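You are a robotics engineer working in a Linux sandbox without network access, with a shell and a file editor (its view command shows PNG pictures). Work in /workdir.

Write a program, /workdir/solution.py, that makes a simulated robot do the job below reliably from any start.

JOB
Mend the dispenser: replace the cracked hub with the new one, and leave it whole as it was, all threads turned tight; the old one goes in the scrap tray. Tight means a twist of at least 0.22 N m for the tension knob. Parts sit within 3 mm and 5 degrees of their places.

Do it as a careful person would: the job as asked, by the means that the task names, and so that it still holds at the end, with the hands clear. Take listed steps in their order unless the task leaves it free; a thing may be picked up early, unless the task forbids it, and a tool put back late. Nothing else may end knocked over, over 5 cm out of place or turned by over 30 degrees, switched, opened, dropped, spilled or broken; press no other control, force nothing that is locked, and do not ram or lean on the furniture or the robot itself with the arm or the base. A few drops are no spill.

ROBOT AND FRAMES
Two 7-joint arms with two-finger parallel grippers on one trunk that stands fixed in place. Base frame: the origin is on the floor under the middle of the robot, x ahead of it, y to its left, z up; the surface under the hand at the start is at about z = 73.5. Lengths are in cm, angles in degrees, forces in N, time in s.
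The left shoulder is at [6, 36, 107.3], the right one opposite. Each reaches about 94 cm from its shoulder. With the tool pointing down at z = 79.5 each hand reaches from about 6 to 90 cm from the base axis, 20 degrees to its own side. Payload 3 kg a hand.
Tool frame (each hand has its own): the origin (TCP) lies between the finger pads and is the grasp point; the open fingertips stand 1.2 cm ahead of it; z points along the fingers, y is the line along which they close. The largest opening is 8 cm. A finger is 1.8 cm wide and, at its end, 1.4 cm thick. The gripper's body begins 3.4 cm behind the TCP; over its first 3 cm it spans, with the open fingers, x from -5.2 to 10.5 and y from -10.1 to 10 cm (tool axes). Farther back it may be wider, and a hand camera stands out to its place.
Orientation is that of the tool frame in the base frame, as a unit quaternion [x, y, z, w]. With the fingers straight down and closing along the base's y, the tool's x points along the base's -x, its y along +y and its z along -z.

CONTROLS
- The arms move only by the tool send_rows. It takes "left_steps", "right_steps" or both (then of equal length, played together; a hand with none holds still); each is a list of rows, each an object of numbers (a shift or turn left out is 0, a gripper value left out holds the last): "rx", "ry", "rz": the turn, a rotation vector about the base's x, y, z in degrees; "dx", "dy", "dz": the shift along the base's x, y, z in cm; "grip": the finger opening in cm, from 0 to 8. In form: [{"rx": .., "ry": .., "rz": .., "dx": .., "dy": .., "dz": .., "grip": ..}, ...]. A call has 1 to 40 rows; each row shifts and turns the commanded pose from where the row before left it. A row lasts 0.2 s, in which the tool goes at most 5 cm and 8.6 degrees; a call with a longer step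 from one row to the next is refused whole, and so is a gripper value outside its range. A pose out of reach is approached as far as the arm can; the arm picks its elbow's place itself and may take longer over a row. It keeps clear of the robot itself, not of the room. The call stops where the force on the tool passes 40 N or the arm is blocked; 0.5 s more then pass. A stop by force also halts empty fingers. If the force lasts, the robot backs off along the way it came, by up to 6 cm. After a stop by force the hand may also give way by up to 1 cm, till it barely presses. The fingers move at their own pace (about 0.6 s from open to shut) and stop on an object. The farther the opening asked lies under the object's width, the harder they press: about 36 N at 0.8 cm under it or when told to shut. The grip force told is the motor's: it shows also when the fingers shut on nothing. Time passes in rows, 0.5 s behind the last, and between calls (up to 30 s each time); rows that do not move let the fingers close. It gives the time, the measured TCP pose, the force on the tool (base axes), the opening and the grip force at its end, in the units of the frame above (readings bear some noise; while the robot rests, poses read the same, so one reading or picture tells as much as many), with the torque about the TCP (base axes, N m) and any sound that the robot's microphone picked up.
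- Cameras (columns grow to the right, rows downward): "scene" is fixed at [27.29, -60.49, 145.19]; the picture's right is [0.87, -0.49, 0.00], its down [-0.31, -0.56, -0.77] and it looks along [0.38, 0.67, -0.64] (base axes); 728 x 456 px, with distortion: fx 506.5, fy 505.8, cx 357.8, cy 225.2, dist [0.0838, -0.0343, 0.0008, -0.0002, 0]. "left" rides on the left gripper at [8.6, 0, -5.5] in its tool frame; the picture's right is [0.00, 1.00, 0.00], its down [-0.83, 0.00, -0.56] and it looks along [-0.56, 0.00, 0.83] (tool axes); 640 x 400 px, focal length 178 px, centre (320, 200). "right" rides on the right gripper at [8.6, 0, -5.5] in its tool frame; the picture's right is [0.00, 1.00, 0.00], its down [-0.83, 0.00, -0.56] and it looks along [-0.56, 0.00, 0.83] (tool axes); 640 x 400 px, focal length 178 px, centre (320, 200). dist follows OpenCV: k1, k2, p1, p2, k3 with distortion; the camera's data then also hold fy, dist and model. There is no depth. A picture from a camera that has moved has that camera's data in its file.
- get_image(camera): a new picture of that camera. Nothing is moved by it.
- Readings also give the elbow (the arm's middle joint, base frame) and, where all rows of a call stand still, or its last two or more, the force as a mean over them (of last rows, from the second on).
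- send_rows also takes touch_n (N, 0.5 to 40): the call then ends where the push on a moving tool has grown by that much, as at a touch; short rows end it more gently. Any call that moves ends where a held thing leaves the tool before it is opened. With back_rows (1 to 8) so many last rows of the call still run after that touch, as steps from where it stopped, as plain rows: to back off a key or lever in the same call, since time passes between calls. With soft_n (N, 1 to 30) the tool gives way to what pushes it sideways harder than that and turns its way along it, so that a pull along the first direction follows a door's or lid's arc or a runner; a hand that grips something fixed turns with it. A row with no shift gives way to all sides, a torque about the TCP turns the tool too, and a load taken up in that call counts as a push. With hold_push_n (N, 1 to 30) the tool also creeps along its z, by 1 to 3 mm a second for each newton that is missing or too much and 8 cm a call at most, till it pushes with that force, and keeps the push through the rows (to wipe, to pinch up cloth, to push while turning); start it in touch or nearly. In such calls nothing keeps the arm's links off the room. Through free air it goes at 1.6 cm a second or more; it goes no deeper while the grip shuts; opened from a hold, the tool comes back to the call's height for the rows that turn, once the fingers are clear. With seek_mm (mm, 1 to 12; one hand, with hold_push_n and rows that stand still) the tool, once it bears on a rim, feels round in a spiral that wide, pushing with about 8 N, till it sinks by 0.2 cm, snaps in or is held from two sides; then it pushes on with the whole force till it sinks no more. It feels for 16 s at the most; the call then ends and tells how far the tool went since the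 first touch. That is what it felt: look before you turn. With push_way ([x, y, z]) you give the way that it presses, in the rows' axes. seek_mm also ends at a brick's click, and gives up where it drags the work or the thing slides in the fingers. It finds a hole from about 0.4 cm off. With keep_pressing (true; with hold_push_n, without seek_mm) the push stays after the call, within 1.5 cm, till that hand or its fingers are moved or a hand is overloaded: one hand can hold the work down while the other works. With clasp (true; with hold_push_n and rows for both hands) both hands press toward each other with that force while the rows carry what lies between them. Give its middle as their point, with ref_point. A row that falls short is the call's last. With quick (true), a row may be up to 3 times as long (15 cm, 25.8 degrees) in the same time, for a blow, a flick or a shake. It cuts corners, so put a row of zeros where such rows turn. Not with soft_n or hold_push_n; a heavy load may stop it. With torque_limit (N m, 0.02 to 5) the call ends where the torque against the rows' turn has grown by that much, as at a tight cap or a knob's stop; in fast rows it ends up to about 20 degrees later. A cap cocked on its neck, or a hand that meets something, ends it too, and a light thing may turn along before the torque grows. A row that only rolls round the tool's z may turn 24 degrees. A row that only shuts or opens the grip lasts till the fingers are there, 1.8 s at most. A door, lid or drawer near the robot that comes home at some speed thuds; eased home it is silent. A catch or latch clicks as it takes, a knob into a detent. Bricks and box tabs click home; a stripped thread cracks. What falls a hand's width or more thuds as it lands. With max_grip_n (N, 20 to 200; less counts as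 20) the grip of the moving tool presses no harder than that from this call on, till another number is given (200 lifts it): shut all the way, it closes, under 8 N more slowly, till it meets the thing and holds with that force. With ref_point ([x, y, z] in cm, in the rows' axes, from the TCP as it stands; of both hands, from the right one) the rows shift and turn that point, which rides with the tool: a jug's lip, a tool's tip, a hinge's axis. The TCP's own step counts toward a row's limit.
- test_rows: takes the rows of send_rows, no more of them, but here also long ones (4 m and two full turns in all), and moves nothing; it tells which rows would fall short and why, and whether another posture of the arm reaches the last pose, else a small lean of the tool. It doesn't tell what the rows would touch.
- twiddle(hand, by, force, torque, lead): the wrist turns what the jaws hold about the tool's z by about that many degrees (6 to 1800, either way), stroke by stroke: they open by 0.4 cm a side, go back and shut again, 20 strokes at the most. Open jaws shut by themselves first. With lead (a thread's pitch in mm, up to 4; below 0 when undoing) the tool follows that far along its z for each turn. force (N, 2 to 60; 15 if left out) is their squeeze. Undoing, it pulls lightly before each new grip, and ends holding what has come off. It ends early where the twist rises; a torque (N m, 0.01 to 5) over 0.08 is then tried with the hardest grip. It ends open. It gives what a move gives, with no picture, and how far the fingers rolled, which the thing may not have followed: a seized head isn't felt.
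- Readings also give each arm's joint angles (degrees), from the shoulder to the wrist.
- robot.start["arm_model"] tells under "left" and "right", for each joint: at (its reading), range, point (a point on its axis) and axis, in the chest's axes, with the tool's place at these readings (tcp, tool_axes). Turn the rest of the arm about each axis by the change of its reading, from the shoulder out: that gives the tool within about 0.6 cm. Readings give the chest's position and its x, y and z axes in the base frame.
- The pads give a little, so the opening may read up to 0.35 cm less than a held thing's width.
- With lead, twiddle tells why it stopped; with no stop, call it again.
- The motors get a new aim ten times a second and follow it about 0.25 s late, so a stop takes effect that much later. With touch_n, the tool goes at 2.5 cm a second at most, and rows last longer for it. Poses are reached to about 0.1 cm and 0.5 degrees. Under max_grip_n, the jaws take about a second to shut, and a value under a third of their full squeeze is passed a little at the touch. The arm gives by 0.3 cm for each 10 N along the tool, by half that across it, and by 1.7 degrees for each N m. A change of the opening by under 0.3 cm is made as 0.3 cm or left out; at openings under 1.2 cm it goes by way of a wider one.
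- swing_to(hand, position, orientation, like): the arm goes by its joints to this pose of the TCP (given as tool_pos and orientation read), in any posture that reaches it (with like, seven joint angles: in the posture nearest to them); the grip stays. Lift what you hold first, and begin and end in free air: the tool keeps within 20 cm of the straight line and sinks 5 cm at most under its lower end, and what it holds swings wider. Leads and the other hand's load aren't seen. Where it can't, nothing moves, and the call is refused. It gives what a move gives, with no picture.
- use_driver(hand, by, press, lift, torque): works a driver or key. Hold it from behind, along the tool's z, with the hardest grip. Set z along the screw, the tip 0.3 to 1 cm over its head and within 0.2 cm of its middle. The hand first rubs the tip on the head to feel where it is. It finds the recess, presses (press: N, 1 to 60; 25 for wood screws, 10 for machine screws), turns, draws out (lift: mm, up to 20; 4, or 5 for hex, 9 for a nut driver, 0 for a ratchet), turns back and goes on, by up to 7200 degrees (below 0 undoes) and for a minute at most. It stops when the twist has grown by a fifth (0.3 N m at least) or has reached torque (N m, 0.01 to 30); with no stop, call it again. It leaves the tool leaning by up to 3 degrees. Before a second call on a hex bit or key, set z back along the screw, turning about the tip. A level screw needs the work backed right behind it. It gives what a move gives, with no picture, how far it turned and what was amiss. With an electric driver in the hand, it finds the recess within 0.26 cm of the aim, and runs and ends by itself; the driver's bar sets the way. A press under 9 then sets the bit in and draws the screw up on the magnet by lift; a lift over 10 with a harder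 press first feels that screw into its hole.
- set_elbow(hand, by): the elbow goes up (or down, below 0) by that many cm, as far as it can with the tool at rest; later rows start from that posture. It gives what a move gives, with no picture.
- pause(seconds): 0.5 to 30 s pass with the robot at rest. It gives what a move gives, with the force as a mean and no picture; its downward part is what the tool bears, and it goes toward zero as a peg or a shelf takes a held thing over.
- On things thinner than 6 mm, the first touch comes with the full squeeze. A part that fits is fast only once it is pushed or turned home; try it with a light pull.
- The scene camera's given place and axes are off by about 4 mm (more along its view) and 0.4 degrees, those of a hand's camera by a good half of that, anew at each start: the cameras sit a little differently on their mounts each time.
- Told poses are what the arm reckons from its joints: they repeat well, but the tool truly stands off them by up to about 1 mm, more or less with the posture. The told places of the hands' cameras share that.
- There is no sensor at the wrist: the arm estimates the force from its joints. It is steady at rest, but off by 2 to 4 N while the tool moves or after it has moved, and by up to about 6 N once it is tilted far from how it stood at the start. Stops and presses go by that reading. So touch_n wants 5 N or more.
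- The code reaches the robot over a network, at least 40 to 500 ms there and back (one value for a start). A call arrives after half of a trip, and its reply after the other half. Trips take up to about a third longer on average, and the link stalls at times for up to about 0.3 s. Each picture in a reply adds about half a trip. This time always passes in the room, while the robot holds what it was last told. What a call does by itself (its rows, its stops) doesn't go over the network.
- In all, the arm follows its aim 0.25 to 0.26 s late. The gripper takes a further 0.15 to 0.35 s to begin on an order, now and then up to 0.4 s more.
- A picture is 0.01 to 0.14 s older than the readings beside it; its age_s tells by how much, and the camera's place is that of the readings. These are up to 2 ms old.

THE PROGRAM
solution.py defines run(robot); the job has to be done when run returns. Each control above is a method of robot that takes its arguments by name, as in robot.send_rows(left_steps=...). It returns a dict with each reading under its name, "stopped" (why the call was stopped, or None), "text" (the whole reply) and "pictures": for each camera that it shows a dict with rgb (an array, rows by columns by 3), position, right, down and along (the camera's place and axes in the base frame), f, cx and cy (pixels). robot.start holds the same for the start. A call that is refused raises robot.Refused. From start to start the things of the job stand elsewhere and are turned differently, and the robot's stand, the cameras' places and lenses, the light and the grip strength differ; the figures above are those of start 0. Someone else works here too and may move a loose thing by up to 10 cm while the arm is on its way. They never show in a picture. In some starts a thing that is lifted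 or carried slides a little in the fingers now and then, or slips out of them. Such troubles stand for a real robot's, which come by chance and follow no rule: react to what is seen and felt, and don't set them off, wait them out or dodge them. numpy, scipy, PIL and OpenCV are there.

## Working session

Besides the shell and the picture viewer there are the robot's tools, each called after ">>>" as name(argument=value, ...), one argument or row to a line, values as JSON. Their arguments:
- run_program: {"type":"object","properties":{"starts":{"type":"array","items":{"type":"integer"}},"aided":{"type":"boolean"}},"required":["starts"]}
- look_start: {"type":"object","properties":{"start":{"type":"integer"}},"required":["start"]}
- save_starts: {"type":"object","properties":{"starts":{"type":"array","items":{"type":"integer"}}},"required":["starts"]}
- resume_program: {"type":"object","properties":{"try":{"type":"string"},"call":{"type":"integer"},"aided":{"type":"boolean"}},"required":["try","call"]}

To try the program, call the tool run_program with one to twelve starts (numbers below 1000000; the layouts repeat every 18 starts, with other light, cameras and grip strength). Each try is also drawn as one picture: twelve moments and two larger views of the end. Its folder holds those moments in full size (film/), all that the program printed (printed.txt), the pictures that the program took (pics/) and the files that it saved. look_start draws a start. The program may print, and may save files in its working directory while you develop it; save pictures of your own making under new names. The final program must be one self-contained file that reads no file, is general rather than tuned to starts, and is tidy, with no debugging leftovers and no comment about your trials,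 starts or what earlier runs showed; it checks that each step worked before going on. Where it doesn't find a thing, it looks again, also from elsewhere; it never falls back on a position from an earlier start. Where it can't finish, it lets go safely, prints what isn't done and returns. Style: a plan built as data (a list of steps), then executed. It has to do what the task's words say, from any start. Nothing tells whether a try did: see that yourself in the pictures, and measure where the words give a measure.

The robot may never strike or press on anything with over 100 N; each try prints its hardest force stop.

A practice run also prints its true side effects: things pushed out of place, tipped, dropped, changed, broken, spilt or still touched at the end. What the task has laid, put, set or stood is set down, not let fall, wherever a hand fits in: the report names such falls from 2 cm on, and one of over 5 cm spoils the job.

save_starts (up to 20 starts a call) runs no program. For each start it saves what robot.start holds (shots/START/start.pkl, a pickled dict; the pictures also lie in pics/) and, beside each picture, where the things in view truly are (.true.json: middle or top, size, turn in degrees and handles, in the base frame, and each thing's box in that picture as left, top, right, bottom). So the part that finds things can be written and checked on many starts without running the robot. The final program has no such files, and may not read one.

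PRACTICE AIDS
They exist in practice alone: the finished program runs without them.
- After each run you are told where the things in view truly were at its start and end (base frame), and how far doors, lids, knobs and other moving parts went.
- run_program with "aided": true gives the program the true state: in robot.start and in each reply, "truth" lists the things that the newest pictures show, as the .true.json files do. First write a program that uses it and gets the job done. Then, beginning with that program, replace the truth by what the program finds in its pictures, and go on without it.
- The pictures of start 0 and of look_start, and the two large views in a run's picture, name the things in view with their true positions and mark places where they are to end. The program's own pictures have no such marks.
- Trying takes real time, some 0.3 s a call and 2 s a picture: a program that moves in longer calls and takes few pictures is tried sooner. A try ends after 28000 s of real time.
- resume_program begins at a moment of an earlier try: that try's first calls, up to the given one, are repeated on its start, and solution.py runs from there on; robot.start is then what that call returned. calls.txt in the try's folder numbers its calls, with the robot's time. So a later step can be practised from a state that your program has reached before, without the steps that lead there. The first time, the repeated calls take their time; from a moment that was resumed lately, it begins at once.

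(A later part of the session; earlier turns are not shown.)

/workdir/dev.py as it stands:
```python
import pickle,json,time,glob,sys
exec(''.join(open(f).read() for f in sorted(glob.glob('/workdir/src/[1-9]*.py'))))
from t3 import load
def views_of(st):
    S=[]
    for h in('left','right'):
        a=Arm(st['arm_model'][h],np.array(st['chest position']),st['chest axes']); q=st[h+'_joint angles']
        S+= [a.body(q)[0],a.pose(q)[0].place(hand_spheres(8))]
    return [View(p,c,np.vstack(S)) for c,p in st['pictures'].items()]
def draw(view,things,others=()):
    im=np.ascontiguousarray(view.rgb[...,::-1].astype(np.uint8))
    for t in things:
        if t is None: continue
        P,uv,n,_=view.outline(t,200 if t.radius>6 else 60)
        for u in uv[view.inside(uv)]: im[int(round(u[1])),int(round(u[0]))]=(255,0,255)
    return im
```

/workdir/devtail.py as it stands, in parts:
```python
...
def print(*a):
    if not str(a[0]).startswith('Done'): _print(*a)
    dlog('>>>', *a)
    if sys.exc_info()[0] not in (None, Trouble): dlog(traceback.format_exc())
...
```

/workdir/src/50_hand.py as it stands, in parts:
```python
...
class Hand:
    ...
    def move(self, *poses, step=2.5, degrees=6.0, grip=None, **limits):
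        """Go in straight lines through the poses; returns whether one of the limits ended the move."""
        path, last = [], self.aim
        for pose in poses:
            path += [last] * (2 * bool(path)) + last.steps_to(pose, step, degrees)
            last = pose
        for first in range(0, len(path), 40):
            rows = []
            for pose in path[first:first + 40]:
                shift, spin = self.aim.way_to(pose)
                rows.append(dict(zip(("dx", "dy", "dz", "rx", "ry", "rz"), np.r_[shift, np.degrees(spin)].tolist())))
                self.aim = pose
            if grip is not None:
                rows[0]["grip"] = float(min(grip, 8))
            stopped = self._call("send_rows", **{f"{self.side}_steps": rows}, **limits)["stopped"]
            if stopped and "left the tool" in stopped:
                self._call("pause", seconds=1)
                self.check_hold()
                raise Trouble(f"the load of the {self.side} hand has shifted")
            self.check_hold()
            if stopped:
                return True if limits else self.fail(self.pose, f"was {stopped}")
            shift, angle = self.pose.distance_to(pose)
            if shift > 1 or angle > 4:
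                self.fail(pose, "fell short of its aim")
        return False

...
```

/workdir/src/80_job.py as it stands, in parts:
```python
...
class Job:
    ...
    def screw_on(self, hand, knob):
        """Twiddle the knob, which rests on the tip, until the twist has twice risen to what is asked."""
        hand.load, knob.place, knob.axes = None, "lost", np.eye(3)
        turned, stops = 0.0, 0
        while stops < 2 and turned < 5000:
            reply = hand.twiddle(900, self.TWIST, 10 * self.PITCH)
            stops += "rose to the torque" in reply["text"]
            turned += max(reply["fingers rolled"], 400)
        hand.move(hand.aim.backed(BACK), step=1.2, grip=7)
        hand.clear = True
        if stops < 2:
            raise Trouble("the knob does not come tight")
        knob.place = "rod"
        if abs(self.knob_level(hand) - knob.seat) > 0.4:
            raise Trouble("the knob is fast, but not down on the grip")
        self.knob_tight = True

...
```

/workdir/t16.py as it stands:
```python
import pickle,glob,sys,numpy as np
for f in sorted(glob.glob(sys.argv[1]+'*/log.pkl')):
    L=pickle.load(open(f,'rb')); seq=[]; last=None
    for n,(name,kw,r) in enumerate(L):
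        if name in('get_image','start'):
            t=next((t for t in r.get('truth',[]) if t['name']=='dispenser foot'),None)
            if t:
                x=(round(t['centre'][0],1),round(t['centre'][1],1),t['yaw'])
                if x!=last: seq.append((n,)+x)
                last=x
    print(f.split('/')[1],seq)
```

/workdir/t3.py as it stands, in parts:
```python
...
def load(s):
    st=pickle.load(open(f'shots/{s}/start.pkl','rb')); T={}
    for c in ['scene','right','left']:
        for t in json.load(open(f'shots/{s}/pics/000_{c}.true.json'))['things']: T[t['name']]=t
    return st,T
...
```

```bash
cd /workdir; for s in runs/013_start* runs/014_start*; do echo $s; grep "twiddle [lr]" $s/dev.txt | sed -e 's/.*by.: //' -e "s/'torque': //; s/'lead': //" | awk '{print "   ",$0}' | sed -e 's/fingers rolled/rolled/; s/stopped: //' | cut -c1-170; done | head -150
```

```text
runs/013_start10
    -1000, 0.8, -1.5} -> [60.34, 8.1, 94.88] F[-1.3, -0.1, -0.3] Mz0.18 w6.29 rolled: -810.0 / strokes: 6
    -1000, 0.8, -1.5} -> [60.32, 8.04, 95.19] F[-1.5, -0.7, -0.6] Mz0.01 w6.19 rolled: -720.0 / strokes: 5
    -1000, 0.8, -1.5} -> [60.33, 8.01, 95.82] F[-0.4, 0.2, -0.3] Mz0.11 w4.1 rolled: -360.0 / strokes: 3 / it has come off its thread and is still held
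    900, 0.33, 1.5} -> [60.3, 8.04, 94.9] F[-0.8, 1.2, -0.6] Mz0.2 w6.4 rolled: 900.0 / strokes: 6
    900, 0.33, 1.5} -> [60.31, 8.05, 94.6] F[-0.4, -0.4, -0.4] Mz0.13 w6.38 rolled: 836.0 / strokes: 7 / the twist at the wrist rose to the torque asked for
    900, 0.33, 1.5} -> [60.3, 8.05, 94.59] F[-0.2, -0.2, 0.2] Mz-0.14 w6.35 rolled: 0.0 / strokes: 2 / the twist at the wrist rose to the torque asked for
runs/013_start11
    -1000, 0.8, -1.5} -> [69.2, 10.08, 95.03] F[0.8, -0.8, -1.1] Mz-0.17 w6.4 rolled: -820.0 / strokes: 6
    -1000, 0.8, -1.5} -> [69.19, 10.03, 95.43] F[0.0, -1.3, 0.0] Mz-0.13 w6.38 rolled: -720.0 / strokes: 5
    -1000, 0.8, -1.5} -> [69.17, 10.03, 96.02] F[0.4, 0.4, -1.3] Mz-0.2 w4.19 rolled: -360.0 / strokes: 3 / it has come off its thread and is still held
runs/013_start12
    -1000, 0.8, -1.5} -> [64.18, 8.27, 94.93] F[-0.5, 2.3, 1.8] Mz-0.1 w6.37 rolled: -810.0 / strokes: 6
    -1000, 0.8, -1.5} -> [64.18, 8.32, 95.22] F[0.0, 3.2, -0.5] Mz-0.02 w6.34 rolled: -720.0 / strokes: 5
    -1000, 0.8, -1.5} -> [64.18, 8.4, 95.82] F[-0.1, 0.4, 0.1] Mz-0.08 w4.16 rolled: -360.0 / strokes: 3 / it has come off its thread and is still held
    900, 0.33, 1.5} -> [64.14, 8.32, 95.17] F[0.5, 1.9, 0.9] Mz0.03 w6.34 rolled: 900.0 / strokes: 6
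    900, 0.33, 1.5} -> [64.19, 8.3, 94.83] F[-0.6, 0.4, 1.7] Mz-0.04 w6.34 rolled: 900.0 / strokes: 6
    900, 0.33, 1.5} -> [64.18, 8.29, 94.86] F[0.5, 0.2, 2.6] Mz-0.04 w6.27 rolled: 156.0 / strokes: 3 / the twist at the wrist rose to the torque asked for
    900, 0.33, 1.5} -> [64.21, 8.32, 94.87] F[0.9, -0.5, 1.2] Mz0.04 w6.17 rolled: 1.0 / strokes: 2 / the twist at the wrist rose to the torque asked for
runs/013_start13
    -1000, 0.8, -1.5} -> [67.11, -1.61, 95.01] F[1.6, 0.3, 0.4] Mz0.07 w6.28 rolled: -930.0 / strokes: 6
    -1000, 0.8, -1.5} -> [67.17, -1.56, 95.33] F[1.6, -0.1, 0.6] Mz-0.07 w6.19 rolled: -720.0 / strokes: 5
    -1000, 0.8, -1.5} -> [67.15, -1.72, 95.85] F[1.8, 1.1, -0.7] Mz-0.25 w4.09 rolled: -180.0 / strokes: 2 / it has come off its thread and is still held
runs/013_start2
    -1000, 0.8, -1.5} -> [63.66, 6.56, 94.89] F[-0.7, 0.9, -1.2] Mz0.09 w6.41 rolled: -810.0 / strokes: 6
    -1000, 0.8, -1.5} -> [63.66, 6.61, 95.19] F[-0.7, 0.0, -0.9] Mz0.06 w6.41 rolled: -720.0 / strokes: 5
    -1000, 0.8, -1.5} -> [63.58, 6.63, 95.83] F[-1.4, 0.9, -3.3] Mz0.03 w4.23 rolled: -360.0 / strokes: 3 / it has come off its thread and is still held
    900, 0.33, 1.5} -> [63.74, 6.64, 94.99] F[0.0, -1.5, -1.9] Mz0.2 w6.41 rolled: 900.0 / strokes: 6
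    900, 0.33, 1.5} -> [63.65, 6.61, 94.58] F[0.4, -0.7, -0.1] Mz0.16 w6.41 rolled: 825.0 / strokes: 7 / the twist at the wrist rose to the torque asked for
    900, 0.33, 1.5} -> [63.65, 6.62, 94.59] F[0.8, -0.8, 0.7] Mz0.07 w6.41 rolled: 1.0 / strokes: 2 / the twist at the wrist rose to the torque asked for
runs/013_start3
    -1000, 0.8, -1.5} -> [73.93, 25.27, 94.92] F[-0.5, 2.0, -1.0] Mz-0.02 w6.19 rolled: -850.0 / strokes: 6
    -1000, 0.8, -1.5} -> [73.99, 25.23, 95.86] F[0.5, 1.3, -2.1] Mz-0.04 w4.08 rolled: -900.0 / strokes: 6 / it has come off its thread and is still held
    900, 0.33, 1.5} -> [73.99, 25.23, 94.91] F[-0.5, 0.2, -2.9] Mz0.07 w6.19 rolled: 900.0 / strokes: 6
    900, 0.33, 1.5} -> [73.97, 25.26, 94.56] F[-0.6, 2.8, -0.8] Mz0.01 w6.19 rolled: 827.0 / strokes: 7 / the twist at the wrist rose to the torque asked for
    900, 0.33, 1.5} -> [73.98, 25.3, 94.55] F[-1.2, 3.2, -2.9] Mz0.05 w6.19 rolled: 0.0 / strokes: 2 / the twist at the wrist rose to the torque asked for
runs/013_start4
    -1000, 0.8, -1.5} -> [55.66, 17.15, 94.88] F[2.0, -0.2, 1.3] Mz-0.12 w6.2 rolled: -830.0 / strokes: 6
    -1000, 0.8, -1.5} -> [55.65, 17.1, 95.22] F[3.4, -0.7, 0.1] Mz-0.09 w6.2 rolled: -720.0 / strokes: 5
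    -1000, 0.8, -1.5} -> [55.66, 17.2, 95.89] F[2.1, -0.6, -2.2] Mz-0.18 w4.09 rolled: -350.0 / strokes: 3 / it has come off its thread and is still held
    900, 0.33, 1.5} -> [55.65, 17.15, 94.97] F[2.0, 0.5, 0.4] Mz0.17 w6.19 rolled: 900.0 / strokes: 6
    900, 0.33, 1.5} -> [55.69, 17.12, 94.61] F[3.1, -0.2, -1.2] Mz0.17 w6.2 rolled: 828.0 / strokes: 7 / the twist at the wrist rose to the torque asked for
    900, 0.33, 1.5} -> [55.7, 17.09, 94.57] F[3.3, 0.4, -0.4] Mz0.02 w6.2 rolled: 1.0 / strokes: 2 / the twist at the wrist rose to the torque asked for
runs/013_start5
    -1000, 0.8, -1.5} -> [80.2, 32.12, 95.0] F[0.2, -0.4, -0.7] Mz-0.02 w6.4 rolled: -840.0 / strokes: 6
    -1000, 0.8, -1.5} -> [80.2, 32.05, 95.29] F[1.1, 0.0, 0.1] Mz0.35 w6.4 rolled: -720.0 / strokes: 5
    -1000, 0.8, -1.5} -> [80.21, 32.09, 95.97] F[0.1, -0.2, -1.3] Mz-0.25 w4.19 rolled: -180.0 / strokes: 2 / it has come off its thread and is still held
runs/013_start6
    -1000, 0.8, -1.5} -> [72.21, 19.54, 94.91] F[-1.8, 0.6, -0.9] Mz-0.08 w6.35 rolled: -830.0 / strokes: 6
    -1000, 0.8, -1.5} -> [72.2, 19.54, 95.14] F[-0.2, 1.0, -0.3] Mz-0.14 w6.33 rolled: -720.0 / strokes: 5
    -1000, 0.8, -1.5} -> [72.19, 19.5, 95.78] F[-0.8, 0.3, -1.4] Mz0.16 w4.12 rolled: -180.0 / strokes: 2 / it has come off its thread and is still held
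    900, 0.33, 1.5} -> [72.23, 19.54, 95.04] F[-2.0, 0.7, 0.0] Mz0.17 w6.3 rolled: 900.0 / strokes: 6
    900, 0.33, 1.5} -> [72.18, 19.45, 94.57] F[-1.5, 0.6, -0.6] Mz0.07 w6.2 rolled: 827.0 / strokes: 7 / the twist at the wrist rose to the torque asked for
    900, 0.33, 1.5} -> [72.18, 19.41, 94.56] F[-0.6, 0.4, 0.0] Mz0.04 w6.2 rolled: 0.0 / strokes: 2 / the twist at the wrist rose to the torque asked for
runs/013_start7
    -1000, 0.8, -1.5} -> [64.21, 13.04, 95.04] F[0.9, 0.1, 0.9] Mz-0.01 w6.42 rolled: -820.0 / strokes: 6
    -1000, 0.8, -1.5} -> [64.23, 13.02, 95.35] F[2.3, -0.1, 1.4] Mz0.06 w6.39 rolled: -720.0 / strokes: 5
    -1000, 0.8, -1.5} -> [64.18, 13.04, 95.98] F[1.0, -0.9, -0.1] Mz-0.01 w4.2 rolled: -360.0 / strokes: 3 / it has come off its thread and is still held
runs/013_start8
    -1000, 0.8, -1.5} -> [68.68, 19.51, 94.97] F[0.2, -2.7, 0.5] Mz-0.08 w6.39 rolled: -850.0 / strokes: 6
    -1000, 0.8, -1.5} -> [68.68, 19.52, 95.23] F[0.5, -2.0, -2.2] Mz0.09 w6.39 rolled: -720.0 / strokes: 5
    -1000, 0.8, -1.5} -> [68.63, 19.53, 95.8] F[0.3, -2.5, -2.0] Mz0.13 w4.19 rolled: -180.0 / strokes: 2 / it has come off its thread and is still held
    900, 0.33, 1.5} -> [68.65, 19.53, 95.12] F[1.9, -2.6, 0.7] Mz0.12 w6.37 rolled: 900.0 / strokes: 6
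    900, 0.33, 1.5} -> [68.65, 19.48, 94.9] F[-0.1, -2.4, -0.2] Mz0.16 w6.37 rolled: 833.0 / strokes: 7 / the twist at the wrist rose to the torque asked for
    900, 0.33, 1.5} -> [68.65, 19.48, 94.9] F[0.2, -2.9, 0.7] Mz0.06 w6.16 rolled: 1.0 / strokes: 2 / the twist at the wrist rose to the torque asked for
runs/013_start9
    -1000, 0.8, -1.5} -> [69.57, 21.19, 94.92] F[-0.5, 3.6, -0.6] Mz0.11 w6.4 rolled: -810.0 / strokes: 6
    -1000, 0.8, -1.5} -> [69.57, 21.19, 95.27] F[1.4, 1.2, -1.1] Mz0.08 w6.4 rolled: -720.0 / strokes: 5
    -1000, 0.8, -1.5} -> [69.55, 21.23, 95.94] F[3.1, 2.2, 0.8] Mz0.0 w4.21 rolled: -360.0 / strokes: 3 / it has come off its thread and is still held
runs/014_start0
    -1000, 0.8, -1.5} -> [68.93, 10.92, 94.97] F[-2.8, -1.1, 1.1] Mz-0.09 w6.42 rolled: -820.0 / strokes: 6
    -1000, 0.8, -1.5} -> [68.93, 10.91, 95.2] F[-1.2, -0.6, 2.2] Mz0.0 w6.39 rolled: -720.0 / strokes: 5
    -1000, 0.8, -1.5} -> [68.93, 10.97, 95.82] F[-2.1, -0.5, -1.5] Mz-0.12 w4.2 rolled: -360.0 / strokes: 3 / it has come off its thread and is still held
    900, 0.33, 1.5} -> [69.01, 11.03, 95.06] F[-2.4, -3.2, 0.6] Mz-0.16 w6.36 rolled: 900.0 / strokes: 6
    900, 0.33, 1.5} -> [69.0, 10.91, 94.87] F[-1.9, -2.1, 2.3] Mz-0.19 w6.27 rolled: 828.0 / strokes: 7 / the twist at the wrist rose to the torque asked for
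    900, 0.33, 1.5} -> [69.0, 10.93, 94.87] F[-1.1, -1.2, 0.8] Mz0.05 w6.18 rolled: 1.0 / strokes: 2 / the twist at the wrist rose to the torque asked for
runs/014_start1
    -1000, 0.8, -1.5} -> [67.06, 19.62, 94.99] F[1.0, -0.2, -1.0] Mz0.05 w6.3 rolled: -850.0 / strokes: 6
    -1000, 0.8, -1.5} -> [67.06, 19.63, 95.31] F[-1.1, -1.5, -1.9] Mz0.0 w6.18 rolled: -720.0 / strokes: 5
    -1000, 0.8, -1.5} -> [67.04, 19.6, 95.92] F[-0.7, 0.6, -1.1] Mz0.03 w4.1 rolled: -340.0 / strokes: 3 / it has come off its thread and is still held
    900, 0.33, 1.5} -> [67.07, 19.61, 94.98] F[-0.3, -0.1, 1.7] Mz0.01 w6.34 rolled: 900.0 / strokes: 6
    900, 0.33, 1.5} -> [67.03, 19.56, 94.55] F[-0.9, -1.5, 0.8] Mz-0.06 w6.3 rolled: 832.0 / strokes: 7 / the twist at the wrist rose to the torque asked for
    900, 0.33, 1.5} -> [67.02, 19.59, 94.54] F[1.1, -0.1, -0.4] Mz0.07 w6.21 rolled: 1.0 / strokes: 2 / the twist at the wrist rose to the torque asked for
runs/014_start11
    -1000, 0.8, -1.5} -> [69.21, 10.09, 94.98] F[-0.2, -0.4, -0.1] Mz-0.05 w6.4 rolled: -820.0 / strokes: 6
    -1000, 0.8, -1.5} -> [69.2, 10.05, 95.31] F[0.7, 0.8, -0.4] Mz-0.16 w6.38 rolled: -720.0 / strokes: 5
    -1000, 0.8, -1.5} -> [69.12, 10.09, 95.91] F[-0.4, -0.8, -0.1] Mz-0.16 w4.19 rolled: -360.0 / strokes: 3 / it has come off its thread and is still held
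    900, 0.33, 1.5} -> [69.2, 10.07, 95.02] F[1.4, -1.2, 0.2] Mz-0.3 w6.37 rolled: 900.0 / strokes: 6
    900, 0.33, 1.5} -> [69.3, 10.05, 94.56] F[-0.2, -0.9, 0.8] Mz-0.09 w6.38 rolled: 828.0 / strokes: 7 / the twist at the wrist rose to the torque asked for
    900, 0.33, 1.5} -> [69.28, 10.02, 94.54] F[0.9, -1.4, 1.3] Mz-0.2 w6.19 rolled: 0.0 / strokes: 2 / the twist at the wrist rose to the torque asked for
runs/014_start12
    -1000, 0.8, -1.5} -> [64.21, 8.29, 94.97] F[0.3, 2.1, 1.2] Mz0.01 w6.4 rolled: -840.0 / strokes: 6
    -1000, 0.8, -1.5} -> [64.2, 8.31, 95.24] F[-0.5, 1.4, 0.7] Mz-0.08 w6.37 rolled: -720.0 / strokes: 5
    -1000, 0.8, -1.5} -> [64.19, 8.35, 95.82] F[-0.5, 1.3, -0.6] Mz-0.17 w4.16 rolled: -180.0 / strokes: 2 / it has come off its thread and is still held
    900, 0.33, 1.5} -> [64.16, 8.31, 94.85] F[0.7, 2.4, 0.8] Mz-0.05 w6.34 rolled: 900.0 / strokes: 6
    900, 0.33, 1.5} -> [64.12, 8.32, 94.54] F[-0.5, 1.6, -0.4] Mz-0.1 w6.3 rolled: 828.0 / strokes: 7 / the twist at the wrist rose to the torque asked for
    900, 0.33, 1.5} -> [64.12, 8.33, 94.55] F[1.4, 1.4, 0.4] Mz-0.02 w6.2 rolled: 1.0 / strokes: 2 / the twist at the wrist rose to the torque asked for
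runs/014_start13
    -1000, 0.8, -1.5} -> [67.16, -1.58, 94.96] F[1.0, 2.4, 1.5] Mz-0.12 w6.28 rolled: -930.0 / strokes: 6
    -1000, 0.8, -1.5} -> [67.16, -1.56, 95.29] F[1.1, 0.4, 1.9] Mz-0.03 w6.19 rolled: -720.0 / strokes: 5
    -1000, 0.8, -1.5} -> [67.11, -1.53, 95.83] F[0.6, 0.9, -0.2] Mz0.1 w4.09 rolled: -180.0 / strokes: 2 / it has come off its thread and is still held
    900, 0.33, 1.5} -> [67.13, -1.57, 95.04] F[1.0, 0.2, 0.9] Mz-0.02 w6.41 rolled: 900.0 / strokes: 7
    900, 0.33, 1.5} -> [66.97, -1.59, 94.63] F[1.1, -0.4, 0.9] Mz0.09 w6.37 rolled: 833.0 / strokes: 8 / the twist at the wrist rose to the torque asked for
    900, 0.33, 1.5} -> [66.94, -1.61, 94.63] F[1.2, 3.6, 1.2] Mz-0.03 w6.41 rolled: 1.0 / strokes: 2 / the twist at the wrist rose to the torque asked for
runs/014_start14
    -1000, 0.8, -1.5} -> [72.4, 30.29, 94.96] F[0.8, 0.1, -0.5] Mz0.03 w6.37 rolled: -860.0 / strokes: 6
    -1000, 0.8, -1.5} -> [72.38, 30.33, 95.25] F[1.4, -1.5, -0.6] Mz-0.04 w6.37 rolled: -720.0 / strokes: 5
    -1000, 0.8, -1.5} -> [72.3, 30.31, 95.9] F[0.9, -0.7, -2.1] Mz-0.02 w4.17 rolled: -360.0 / strokes: 3 / it has come off its thread and is still held
    900, 0.33, 1.5} -> [72.35, 30.33, 94.94] F[1.4, -1.3, 0.5] Mz0.0 w6.3 rolled: 900.0 / strokes: 6
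    900, 0.33, 1.5} -> [72.35, 30.32, 94.61] F[0.6, -0.5, 0.2] Mz0.04 w6.3 rolled: 833.0 / strokes: 7 / the twist at the wrist rose to the torque asked for
    900, 0.33, 1.5} -> [72.35, 30.34, 94.61] F[-0.5, -1.3, -0.9] Mz-0.07 w6.19 rolled: 0.0 / strokes: 2 / the twist at the wrist rose to the torque asked for
runs/014_start15
    -1000, 0.8, -1.5} -> [70.41, 18.96, 94.91] F[0.4, -0.5, 0.6] Mz-0.26 w6.39 rolled: -840.0 / strokes: 6
    -1000, 0.8, -1.5} -> [70.44, 19.03, 95.83] F[-1.3, -2.8, -3.0] Mz-0.1 w4.17 rolled: -900.0 / strokes: 6 / it has come off its thread and is still held
    900, 0.33, 1.5} -> [70.39, 18.98, 95.04] F[0.5, -1.0, -0.7] Mz-0.15 w6.39 rolled: 900.0 / strokes: 6
    900, 0.33, 1.5} -> [70.32, 18.93, 94.89] F[3.1, -3.3, -0.2] Mz-0.15 w6.42 rolled: 832.0 / strokes: 7 / the twist at the wrist rose to the torque asked for
    900, 0.33, 1.5} -> [70.31, 18.9, 94.88] F[0.5, 0.0, 0.8] Mz-0.2 w6.27 rolled: 0.0 / strokes: 2 / the twist at the wrist rose to the torque asked for
runs/014_start16
    -1000, 0.8, -1.5} -> [66.61, 25.72, 94.97] F[0.3, 0.8, 0.3] Mz0.11 w6.4 rolled: -830.0 / strokes: 6
    -1000, 0.8, -1.5} -> [66.64, 25.72, 95.3] F[1.2, 0.4, -0.5] Mz0.03 w6.4 rolled: -720.0 / strokes: 5
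    -1000, 0.8, -1.5} -> [66.58, 25.75, 95.8] F[-0.3, -0.8, -1.6] Mz-0.18 w4.17 rolled: -180.0 / strokes: 2 / it has come off its thread and is still held
    900, 0.33, 1.5} -> [66.59, 25.75, 94.9] F[1.9, -0.9, -0.2] Mz-0.03 w6.32 rolled: 900.0 / strokes: 6
    900, 0.33, 1.5} -> [66.63, 25.7, 94.49] F[0.5, -0.7, -0.5] Mz0.08 w6.28 rolled: 825.0 / strokes: 7 / the twist at the wrist rose to the torque asked for
    900, 0.33, 1.5} -> [66.61, 25.73, 94.48] F[0.6, 0.0, -0.7] Mz0.12 w6.2 rolled: 1.0 / strokes: 2 / the twist at the wrist rose to the torque asked for
runs/014_start17
    -1000, 0.8, -1.5} -> [58.48, 5.95, 95.03] F[0.4, 1.5, -1.6] Mz-0.04 w6.39 rolled: -820.0 / strokes: 6
    -1000, 0.8, -1.5} -> [58.5, 5.94, 95.3] F[-1.0, 0.2, -0.8] Mz-0.11 w6.39 rolled: -720.0 / strokes: 5
    -1000, 0.8, -1.5} -> [58.48, 5.99, 95.99] F[0.4, 0.7, -1.4] Mz-0.16 w4.18 rolled: -360.0 / strokes: 3 / it has come off its thread and is still held
    900, 0.33, 1.5} -> [58.49, 5.96, 95.03] F[-1.0, -1.0, -0.2] Mz-0.07 w6.39 rolled: 900.0 / strokes: 6
    900, 0.33, 1.5} -> [58.38, 5.95, 94.85] F[-1.9, -0.9, 0.5] Mz-0.13 w6.36 rolled: 830.0 / strokes: 7 / the twist at the wrist rose to the torque asked for
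    900, 0.33, 1.5} -> [58.39, 5.94, 94.86] F[-0.6, -0.3, -0.8] Mz-0.04 w6.36 rolled: 0.0 / strokes: 2 / the twist at the wrist rose to the torque asked for
runs/014_start5
    -1000, 0.8, -1.5} -> [80.21, 32.13, 95.03] F[-0.1, -1.4, 0.2] Mz0.0 w6.4 rolled: -840.0 / strokes: 6
    -1000, 0.8, -1.5} -> [80.2, 32.13, 95.41] F[1.2, -1.2, -1.0] Mz0.1 w6.4 rolled: -720.0 / strokes: 5
    -1000, 0.8, -1.5} -> [80.25, 32.06, 95.97] F[0.5, -1.2, -1.5] Mz-0.2 w4.21 rolled: -180.0 / strokes: 2 / it has come off its thread and is still held
    900, 0.33, 1.5} -> [80.19, 32.13, 94.92] F[-0.2, -1.6, 1.0] Mz-0.07 w6.34 rolled: 900.0 / strokes: 6
    900, 0.33, 1.5} -> [80.18, 32.13, 94.61] F[1.0, 0.4, 0.5] Mz-0.09 w6.29 rolled: 830.0 / strokes: 7 / the twist at the wrist rose to the torque asked for
    900, 0.33, 1.5} -> [80.18, 32.13, 94.6] F[-0.3, 1.0, 0.6] Mz-0.08 w6.19 rolled: 0.0 / strokes: 2 / the twist at the wrist rose to the torque asked for
runs/014_start7
    -1000, 0.8, -1.5} -> [64.23, 13.08, 94.85] F[0.8, 2.0, 0.4] Mz0.23 w6.42 rolled: -820.0 / strokes: 6
    -1000, 0.8, -1.5} -> [64.22, 13.05, 95.07] F[-0.1, 0.4, 0.4] Mz0.18 w6.42 rolled: -720.0 / strokes: 5
    -1000, 0.8, -1.5} -> [64.19, 13.1, 95.7] F[2.7, 0.1, -1.5] Mz-0.05 w4.23 rolled: -360.0 / strokes: 3 / it has come off its thread and is still held
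    900, 0.33, 1.5} -> [64.21, 13.09, 94.91] F[1.8, -1.6, 0.2] Mz0.27 w6.39 rolled: 900.0 / strokes: 6
    900, 0.33, 1.5} -> [64.21, 13.04, 94.58] F[1.1, 0.9, 0.4] Mz0.11 w6.39 rolled: 834.0 / strokes: 7 / the twist at the wrist rose to the torque asked for
    900, 0.33, 1.5} -> [64.22, 13.07, 94.57] F[1.8, -0.1, 0.9] Mz0.14 w6.3 rolled: 1.0 / strokes: 2 / the twist at the wrist rose to the torque asked for
runs/014_start9
    -1000, 0.8, -1.5} -> [69.58, 21.18, 94.94] F[-0.3, 1.7, 1.3] Mz0.17 w6.4 rolled: -810.0 / strokes: 6
    -1000, 0.8, -1.5} -> [69.57, 21.17, 95.18] F[0.0, 1.9, -1.1] Mz0.04 w6.4 rolled: -720.0 / strokes: 5
    -1000, 0.8, -1.5} -> [69.6, 21.2, 95.81] F[2.2, 1.4, -1.3] Mz0.03 w4.21 rolled: -360.0 / strokes: 3 / it has come off its thread and is still held
    900, 0.33, 1.5} -> [69.6, 21.19, 94.94] F[0.6, 1.7, 1.0] Mz0.14 w6.4 rolled: 900.0 / strokes: 6
```

```bash
cd /workdir; cat rl.py; python3 t16.py runs/013; sed -n 20,48p runs/014_start7/dev.txt | cut -c1-260; python3 -c "
import pickle,pprint
L=pickle.load(open('runs/014_start7/log.pkl','rb'))
for t in L[0][2]['truth']: print(t)
for n in range(len(L)-1,0,-1):
    if L[n][0]=='get_image':
        for t in L[n][2]['truth']: print(t)
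        break
print(L[202][2]['text'])
"
```

```text
# load a run's log: views with hand state
from dev import *
def load_log(run):
    L=pickle.load(open(f'runs/{run}/log.pkl','rb')); st=L[0][2]
    arms={h:Arm(st['arm_model'][h],np.array(st['chest position']),st['chest axes']) for h in('left','right')}
    out={};last=st
    for n,(name,kw,r) in enumerate(L):
        if name=='get_image':
            c=kw['camera']; out[n]=(c,r,last)
        else: last=r
    def view(n,mount=np.zeros(6)):
        c,r,last=out[n]; p=dict(r['pictures'][c]); p['rgb']=cv2.imdecode(p['rgb'],1)
        S=[];F=np.zeros((0,4)); tool=None
        for h in arms:
            P=Pose(last[h+'_tool_pos'],Rotation.from_quat(last[h+'_orientation']).as_matrix()); w=last[h+'_gripper_width']
            if h==c:
                tool=camera_pose(p).outer(Hand.CAMERA.inner(Pose(np.zeros(3),np.eye(3)))); F=tool.place(finger_spheres(w))
            else: S+=[arms[h].body(last[h+'_joint angles'])[0],P.place(hand_spheres(w))]
        v=View(p,c,np.vstack(S),mount,F); v.tool=tool; v.truth={t['name']:t for t in r.get('truth',[])}; v.n=n; v.q=last.get(c+'_joint angles'); v.w=last.get(c+'_gripper_width')
        return v
    return out,view
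TN = {'foot': 'dispenser foot', 'new hub': 'hub', 'roll': 'green film roll', 'plug': 'black roll plug', 'grip': 'dispenser grip', 'knob': 'tension knob', 'cracked hub': 'cracked hub', 'tray': 'scrap tray'}
def true_things(v):
    X=make_things(); out={}
    for n,k in TN.items():
        t=v.truth.get(k)
        if t and 'centre' in t:
            x=X[n]; x.axes=turn(UP*np.radians(t['yaw'])) if n=='tray' else np.eye(3); x.position=np.array(t['centre'])-UP*(9.8 if n=='foot' else x.height/2)
            if n in('foot','tray'): x.position[2]=TABLE
            out[n]=x
    return out
if __name__=='__main__':
    from mont import mont
    out,view=load_log(sys.argv[1]); ns=eval(sys.argv[2])
    mont([np.ascontiguousarray(view(n).rgb[...,::-1].astype(np.uint8)) for n in ns],int(sys.argv[3]) if len(sys.argv)>3 else 3,'v/z.png',float(sys.argv[4]) if len(sys.argv)>4 else 0.7,ns)
013_start10 [(0, 60.4, 8.1, -114.0)]
013_start11 [(0, 69.2, 10.0, -72.0)]
013_start12 [(0, 64.2, 8.3, -99.0)]
013_start13 [(0, 67.2, -1.6, -73.0)]
013_start2 [(0, 63.7, 6.6, -17.0)]
013_start3 [(0, 73.9, 25.3, -88.0), (34, 74.0, 25.3, -88.0)]
013_start4 [(0, 55.7, 17.2, -76.0), (186, 55.7, 17.1, -76.0)]
013_start5 [(0, 80.2, 32.2, -134.0), (35, 80.2, 32.2, -133.0)]
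013_start6 [(0, 72.2, 19.6, -145.0), (35, 72.2, 19.6, -144.0)]
013_start7 [(0, 64.2, 13.0, -104.0)]
013_start8 [(0, 68.7, 19.6, -71.0)]
013_start9 [(0, 69.6, 21.2, -121.0), (35, 69.6, 21.2, -120.0)]
MOUNT left [-0.093, -0.133, -0.112, -0.035, 0.319, 0.056]
   confirm [0.1s] #18 True m[0.91 6.23] foot [64.2  13.04 83.3 ] tilt 0.0 err [0.   0.04 0.  ] ttilt 0
   confirm [0.2s] #18 True m[1.   2.61] new hub [79.27 23.12 75.  ] tilt 0.0 err [-0.03  0.12 -0.  ] ttilt 0
   confirm [0.2s] #18 True m[0.98 6.09] tray [ 65.95 -11.04  75.25] tilt 0.0 err [-0.05 -0.04  0.05] ttilt 0
MOUNT scene [-0.082, 0.243, -0.078, -0.386, 0.096, -0.188]
>>> Done: check the cameras.
   choose [1.3s] knob->table left cost 0.06 az 165 angle 0
#20 t47 send_rows l 12 {} -> [64.51, 21.87, 106.53] F[-0.6, 1.3, 0.1] Mz0.47 w8.01 
#21 t49 swing_to l 0 {} -> [64.18, 13.0, 106.46] F[-0.7, 0.1, 0.9] Mz0.13 w8.01 
   confirm [0.0s] #23 True m[0.87 1.39] foot [64.15 13.07 83.3 ] tilt 0.0 err [-0.05  0.07  0.  ] ttilt 0
#24 t51 send_rows l 3 {} -> [64.16, 13.07, 100.7] F[0.8, 0.3, 2.0] Mz0.07 w7.59 
   confirm [0.0s] #25 True m[0.93 1.21] foot [64.2  13.05 83.3 ] tilt 0.0 err [-0.    0.05  0.  ] ttilt 0
#26 t54 send_rows l 10 {'touch_n': 9} -> [64.19, 13.11, 96.02] F[-0.4, 0.1, 1.0] Mz0.22 w7.59 
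#27 t55 send_rows l 6 {'touch_n': 7} -> [64.21, 13.1, 94.6] F[1.4, -0.2, -0.5] Mz0.05 w7.59 
#28 t58 send_rows l 1 {} -> [64.12, 13.06, 94.54] F[2.7, -2.0, -0.9] Mz0.21 w4.2 
#29 t125 twiddle l 0 {'by': -1000, 'torque': 0.8, 'lead': -1.5} -> [64.23, 13.08, 94.85] F[0.8, 2.0, 0.4] Mz0.23 w6.42 fingers rolled: -820.0 / strokes: 6
#30 t189 twiddle l 0 {'by': -1000, 'torque': 0.8, 'lead': -1.5} -> [64.22, 13.05, 95.07] F[-0.1, 0.4, 0.4] Mz0.18 w6.42 fingers rolled: -720.0 / strokes: 5
#31 t222 twiddle l 0 {'by': -1000, 'torque': 0.8, 'lead': -1.5} -> [64.19, 13.1, 95.7] F[2.7, 0.1, -1.5] Mz-0.05 w4.23 fingers rolled: -360.0 / strokes: 3 / stopped: it has come off its thread and is still held
#32 t223 send_rows l 1 {} -> [64.19, 13.1, 95.69] F[2.7, 0.1, -1.4] Mz-0.05 w4.2 
#33 t225 send_rows l 4 {'touch_n': 14} -> [64.17, 13.1, 97.38] F[0.9, -0.6, -1.4] Mz0.16 w4.2 
#34 t228 send_rows l 16 {} -> [64.21, 13.11, 97.34] F[0.1, 0.2, -1.0] Mz0.04 w4.2 
   measure_load [0.2s] #35 False in hand [ 0.01 -0.03  2.05] axis [-0.3  0.4] knob [64.21 13.07 96.65] tilt 0.8 err [ 0.01 -0.03  0.05] ttilt 2
   plan_put [1.2s] knob->table cost 0.37 az 168 spot [44.   8.  74.9] tilt 0
#36 t236 send_rows l 25 {} -> [43.96, 8.06, 80.59] F[1.1, 0.9, 0.2] Mz0.15 w4.2 
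   measure_load [0.2s] #38 False in hand [ 0.05 -0.03  2.02] axis [-0.5  0.5] knob [43.95  8.04 79.88] tilt 0.2 err [-0.05  0.04  0.08] ttilt 1
#39 t238 send_rows l 9 {'touch_n': 7} -> [43.97, 8.1, 76.21] F[0.8, 0.8, 0.8] Mz0.14 w4.2 
#40 t240 send_rows l 22 {'touch_n': 6} -> [43.99, 8.01, 75.62] F[0.9, 1.7, -0.1] Mz0.17 w4.2 stopped in row 6 (left hand): TOUCH the row's line, as far along as the tool got
   lower [0.0s] 0.10
#41 t241 send_rows l 1 {} -> [43.99, 8.02, 75.62] F[0.9, 1.8, 0.0] Mz0.16 w6.21 
{'name': 'dispenser foot', 'centre': [64.2, 13.0, 83.3], 'size': [13.0, 12.7, 19.6], 'yaw': -104.0, 'tilt': 0, 'foot_top_z': [73.5, 93.1]}
{'name': 'hub', 'centre': [79.3, 23.0, 75.0], 'size': [6.0, 5.7, 3.0], 'yaw': 151.0, 'tilt': 0, 'foot_top_z': [73.5, 76.5]}
{'name': 'green film roll', 'centre': [64.2, 13.0, 80.0], 'size': [5.4, 5.4, 7.6], 'yaw': -104.0, 'tilt': 0, 'foot_top_z': [76.2, 83.8]}
{'name': 'black roll plug', 'centre': [64.2, 13.0, 83.3], 'size': [5.6, 5.3, 3.0], 'yaw': -104.0, 'tilt': 0, 'foot_top_z': [81.8, 84.8]}
{'name': 'dispenser grip', 'centre': [64.2, 13.0, 88.5], 'size': [3.4, 3.2, 7.5], 'yaw': -104.0, 'tilt': 0, 'foot_top_z': [84.8, 92.3]}
{'name': 'tension knob', 'centre': [64.2, 13.0, 93.6], 'size': [4.3, 4.3, 2.7], 'yaw': -104.0, 'tilt': 0, 'foot_top_z': [92.3, 95.0]}
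{'name': 'cracked hub', 'centre': [64.2, 13.0, 76.7], 'size': [6.0, 5.7, 3.0], 'yaw': -104.0, 'tilt': 0, 'foot_top_z': [75.2, 78.2]}
{'name': 'scrap', 'top': [66.0, -11.0, 73.9], 'size': [13.4, 11.4], 'yaw': -90.0}
{'name': 'scrap tray', 'centre': [66.0, -11.0, 75.2], 'size': [14.0, 12.0, 3.5], 'yaw': -90.0, 'tilt': 0, 'foot_top_z': [73.5, 77.0]}
{'name': 'dispenser foot', 'centre': [64.2, 13.0, 83.3], 'size': [13.0, 12.7, 19.6], 'yaw': -79.0, 'tilt': 0, 'foot_top_z': [73.5, 93.1]}
{'name': 'hub', 'centre': [64.3, 13.0, 76.7], 'size': [6.0, 5.7, 3.0], 'yaw': 135.0, 'tilt': 0, 'foot_top_z': [75.2, 78.2]}
{'name': 'green film roll', 'centre': [64.2, 13.0, 80.0], 'size': [5.4, 5.4, 7.6], 'yaw': -109.0, 'tilt': 0, 'foot_top_z': [76.2, 83.8]}
{'name': 'black roll plug', 'centre': [64.2, 13.0, 83.3], 'size': [5.6, 5.3, 3.0], 'yaw': -109.0, 'tilt': 0, 'foot_top_z': [81.8, 84.8]}
{'name': 'dispenser grip', 'centre': [64.2, 13.1, 88.5], 'size': [3.4, 3.2, 7.5], 'yaw': -5.0, 'tilt': 0, 'foot_top_z': [84.8, 92.3]}
{'name': 'tension knob', 'centre': [64.2, 13.0, 93.6], 'size': [4.3, 4.3, 2.7], 'yaw': -45.0, 'tilt': 0, 'foot_top_z': [92.3, 95.0]}
{'name': 'cracked hub', 'centre': [65.9, -11.2, 75.4], 'size': [6.0, 5.7, 3.0], 'yaw': -114.0, 'tilt': 0, 'foot_top_z': [73.9, 76.9]}
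{'name': 'scrap', 'top': [66.0, -11.0, 73.9], 'size': [13.4, 11.4], 'yaw': -90.0}
{'name': 'leaflet', 'centre': [100.6, 6.8, 86.8], 'size': [42.0, 19.3, 26.5], 'yaw': -106.0, 'tilt': 0, 'foot_top_z': [73.5, 100.0]}
{'name': 'scrap tray', 'centre': [66.0, -11.0, 75.2], 'size': [14.0, 12.0, 3.5], 'yaw': -90.0, 'tilt': 0, 'foot_top_z': [73.5, 77.0]}
time_s: 643.4
left_tool_pos: [64.21, 13.04, 94.58]
left_orientation: [0.853, 0.523, -0.004, -0.007]
left_wrist_force: [1.1, 0.9, 0.4]
left_mean force: [1.05, 1.05, 0.42]
left_moment: [-0.14, 0.31, 0.11]
left_gripper_width: 6.39
left_grasp_force: 0.0
left_joint angles: [0.1, 23.3, 23.4, 108.0, -11.7, 51.8, -87.8]
left_elbow: [25.49, 32.7, 133.31]
right_tool_pos: [37.99, -55.98, 106.46]
right_orientation: [-0.496, 0.859, 0.066, 0.112]
right_wrist_force: [1.5, -1.0, -2.0]
right_mean force: [1.39, -0.99, -2.02]
right_moment: [-0.01, 0.18, 0.02]
right_gripper_width: 8.01
right_grasp_force: 0.0
right_joint angles: [-8.7, -32.5, -27.7, 148.8, 0.6, 61.3, -92.7]
right_elbow: [-5.31, -38.2, 137.91]
chest position: [0.01, 0.0, 107.32]
chest axes: [[1.0, 0.0, 0.0], [0.0, 1.0, 0.0], [0.0, 0.0, 1.0]]
fingers rolled: 834.0
strokes: 7
stopped: the twist at the wrist rose to the torque asked for
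```

```bash
cd /workdir; cat > solution.py <<'EOF'
import numpy as np
def yaws(robot):
    r = robot.get_image(camera="scene")
    t = {x['name']: x for x in r.get('truth', [])}
    return {k: t[k]['yaw'] for k in ('dispenser foot', 'tension knob') if k in t}
def show(tag, r, robot):
    print(tag, r['left_tool_pos'], 'F', r['left_wrist_force'], 'M', r['left_moment'], 'w', r['left_gripper_width'], 'q7', r['left_joint angles'][6], r['stopped'], yaws(robot))
def run(robot):
    print(yaws(robot))
    r = robot.send_rows(left_steps=[{}]*8, hold_push_n=20); show('push', r, robot)
    print(r['text'][-400:])
    for k in range(14):
        r = robot.send_rows(left_steps=[{'rz': 1.5}]*2, hold_push_n=20); show('undo', r, robot)
    r = robot.send_rows(left_steps=[{'rz': 5}]*6, hold_push_n=20); show('undo30', r, robot)
    r = robot.send_rows(left_steps=[{'rz': -5}]*6, hold_push_n=20); show('do30', r, robot)
    for k in range(18):
        r = robot.send_rows(left_steps=[{'rz': -1.5}]*2, hold_push_n=20); show('do', r, robot)
        if abs(r['left_moment'][2]) > 0.9: break
EOF
sed -n 26,32p runs/014_start7/calls.txt | cut -c1-200
```

```text
26 53.6 s send_rows
27 55.3 s send_rows
28 57.7 s send_rows
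29 124.6 s twiddle
30 189.0 s twiddle
31 222.1 s twiddle
32 223.4 s send_rows
```

>>> resume_program(
  try="014_start7",
  call=28,
  aided=true,
)

```text
start 7: the program ran to its end; ended at 97 s after 71 calls; force stops 0; side effects: fd knob is still touched; picture: runs/015_start7/film.png
truly, at the start (base frame, cm): dispenser foot middle [64.2, 13.0, 83.3], turned -104.0 degrees; hub middle [79.3, 23.0, 75.0], turned 151.0 degrees; green film roll middle [64.2, 13.0, 80.0], turned -104.0 degrees; black roll plug middle [64.2, 13.0, 83.3], turned -104.0 degrees; dispenser grip middle [64.2, 13.0, 88.5], turned -104.0 degrees; tension knob middle [64.2, 13.0, 93.6], turned -104.0 degrees; cracked hub middle [64.2, 13.0, 76.7], turned -104.0 degrees; scrap top [66.0, -11.0, 73.9], turned -90.0 degrees; scrap tray middle [66.0, -11.0, 75.2], turned -90.0 degrees
truly, at the end (base frame, cm): dispenser foot middle [64.3, 13.0, 83.3], turned -104.0 degrees; hub middle [79.3, 23.0, 75.0], turned 151.0 degrees; green film roll middle [64.3, 12.9, 80.0], turned -89.0 degrees; black roll plug middle [64.3, 12.9, 83.3], turned -83.0 degrees; dispenser grip middle [64.3, 12.9, 88.5], turned -77.0 degrees; tension knob middle [64.3, 13.0, 93.6], turned -104.0 degrees; cracked hub middle [64.3, 13.0, 76.7], turned -104.0 degrees; scrap top [66.0, -11.0, 73.9], turned -90.0 degrees; scrap tray middle [66.0, -11.0, 75.2], turned -90.0 degrees; leaflet middle [100.6, 6.8, 86.8], turned -106.0 degrees
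.9 None {'dispenser foot': -104.0, 'tension knob': -62.0}
do [64.2, 12.98, 94.54] F [-6.7, 2.3, 18.7] M [0.11, 0.04, 0.28] w 4.2 q7 46.0 None {'dispenser foot': -104.0, 'tension knob': -65.0}
do [64.21, 12.98, 94.54] F [-6.9, 1.7, 19.3] M [0.2, -0.01, 0.19] w 4.2 q7 42.9 None {'dispenser foot': -104.0, 'tension knob': -68.0}
do [64.21, 12.98, 94.54] F [-6.7, 0.7, 18.3] M [0.39, -0.01, 0.06] w 4.2 q7 40.3 None {'dispenser foot': -104.0, 'tension knob': -71.0}
do [64.21, 12.98, 94.53] F [-7.3, 2.9, 20.4] M [0.15, 0.09, 0.17] w 4.2 q7 37.4 None {'dispenser foot': -104.0, 'tension knob': -74.0}
do [64.21, 12.99, 94.53] F [-6.8, 1.3, 20.3] M [0.14, 0.33, 0.12] w 4.2 q7 34.5 None {'dispenser foot': -104.0, 'tension knob': -77.0}
do [64.21, 12.99, 94.53] F [-7.1, 1.4, 20.3] M [0.07, 0.15, 0.21] w 4.2 q7 31.4 None {'dispenser foot': -104.0, 'tension knob': -80.0}
do [64.21, 12.99, 94.53] F [-5.7, 1.7, 21.1] M [0.02, 0.18, 0.24] w 4.2 q7 28.9 None {'dispenser foot': -104.0, 'tension knob': -83.0}
do [64.22, 12.99, 94.53] F [-6.1, 2.5, 19.8] M [-0.12, 0.14, 0.27] w 4.2 q7 26.1 None {'dispenser foot': -104.0, 'tension knob': -86.0}
do [64.21, 12.99, 94.53] F [-5.4, 1.2, 18.7] M [-0.29, 0.31, 0.38] w 4.2 q7 23.1 None {'dispenser foot': -104.0, 'tension knob': -89.0}
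do [64.22, 13.0, 94.53] F [-7.4, 2.2, 21.1] M [-0.05, 0.07, 0.35] w 4.2 q7 20.1 None {'dispenser foot': -104.0, 'tension knob': -92.0}
do [64.22, 13.0, 94.53] F [-5.8, 2.7, 19.9] M [-0.04, 0.34, 0.34] w 4.2 q7 17.3 None {'dispenser foot': -104.0, 'tension knob': -95.0}
do [64.23, 13.01, 94.53] F [-7.1, 3.1, 21.7] M [-0.07, 0.2, 0.37] w 4.2 q7 14.4 None {'dispenser foot': -104.0, 'tension knob': -98.0}
do [64.23, 13.01, 94.52] F [-6.0, 2.7, 20.4] M [-0.23, 0.34, 0.37] w 4.2 q7 11.8 None {'dispenser foot': -104.0, 'tension knob': -100.0}
do [64.23, 13.03, 94.52] F [-6.7, 2.8, 20.1] M [-0.13, 0.11, 0.52] w 4.2 q7 8.9 None {'dispenser foot': -104.0, 'tension knob': -103.0}
do [64.25, 13.03, 94.51] F [-3.4, 3.0, 19.3] M [-0.11, 0.31, 0.6] w 4.2 q7 6.5 None {'dispenser foot': -104.0, 'tension knob': -104.0}
do [64.31, 13.03, 94.45] F [-1.5, -0.7, 17.6] M [-0.09, 0.22, 0.78] w 4.17 q7 3.4 None {'dispenser foot': -104.0, 'tension knob': -104.0}
do [64.35, 13.01, 94.4] F [-2.9, -1.9, 19.1] M [-0.03, 0.1, 0.7] w 4.14 q7 0.4 None {'dispenser foot': -104.0, 'tension knob': -104.0}
do [64.37, 12.97, 94.34] F [-1.6, -1.9, 18.4] M [-0.01, 0.21, 0.43] w 4.11 q7 -2.6 None {'dispenser foot': -104.0, 'tension knob': -104.0}
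```

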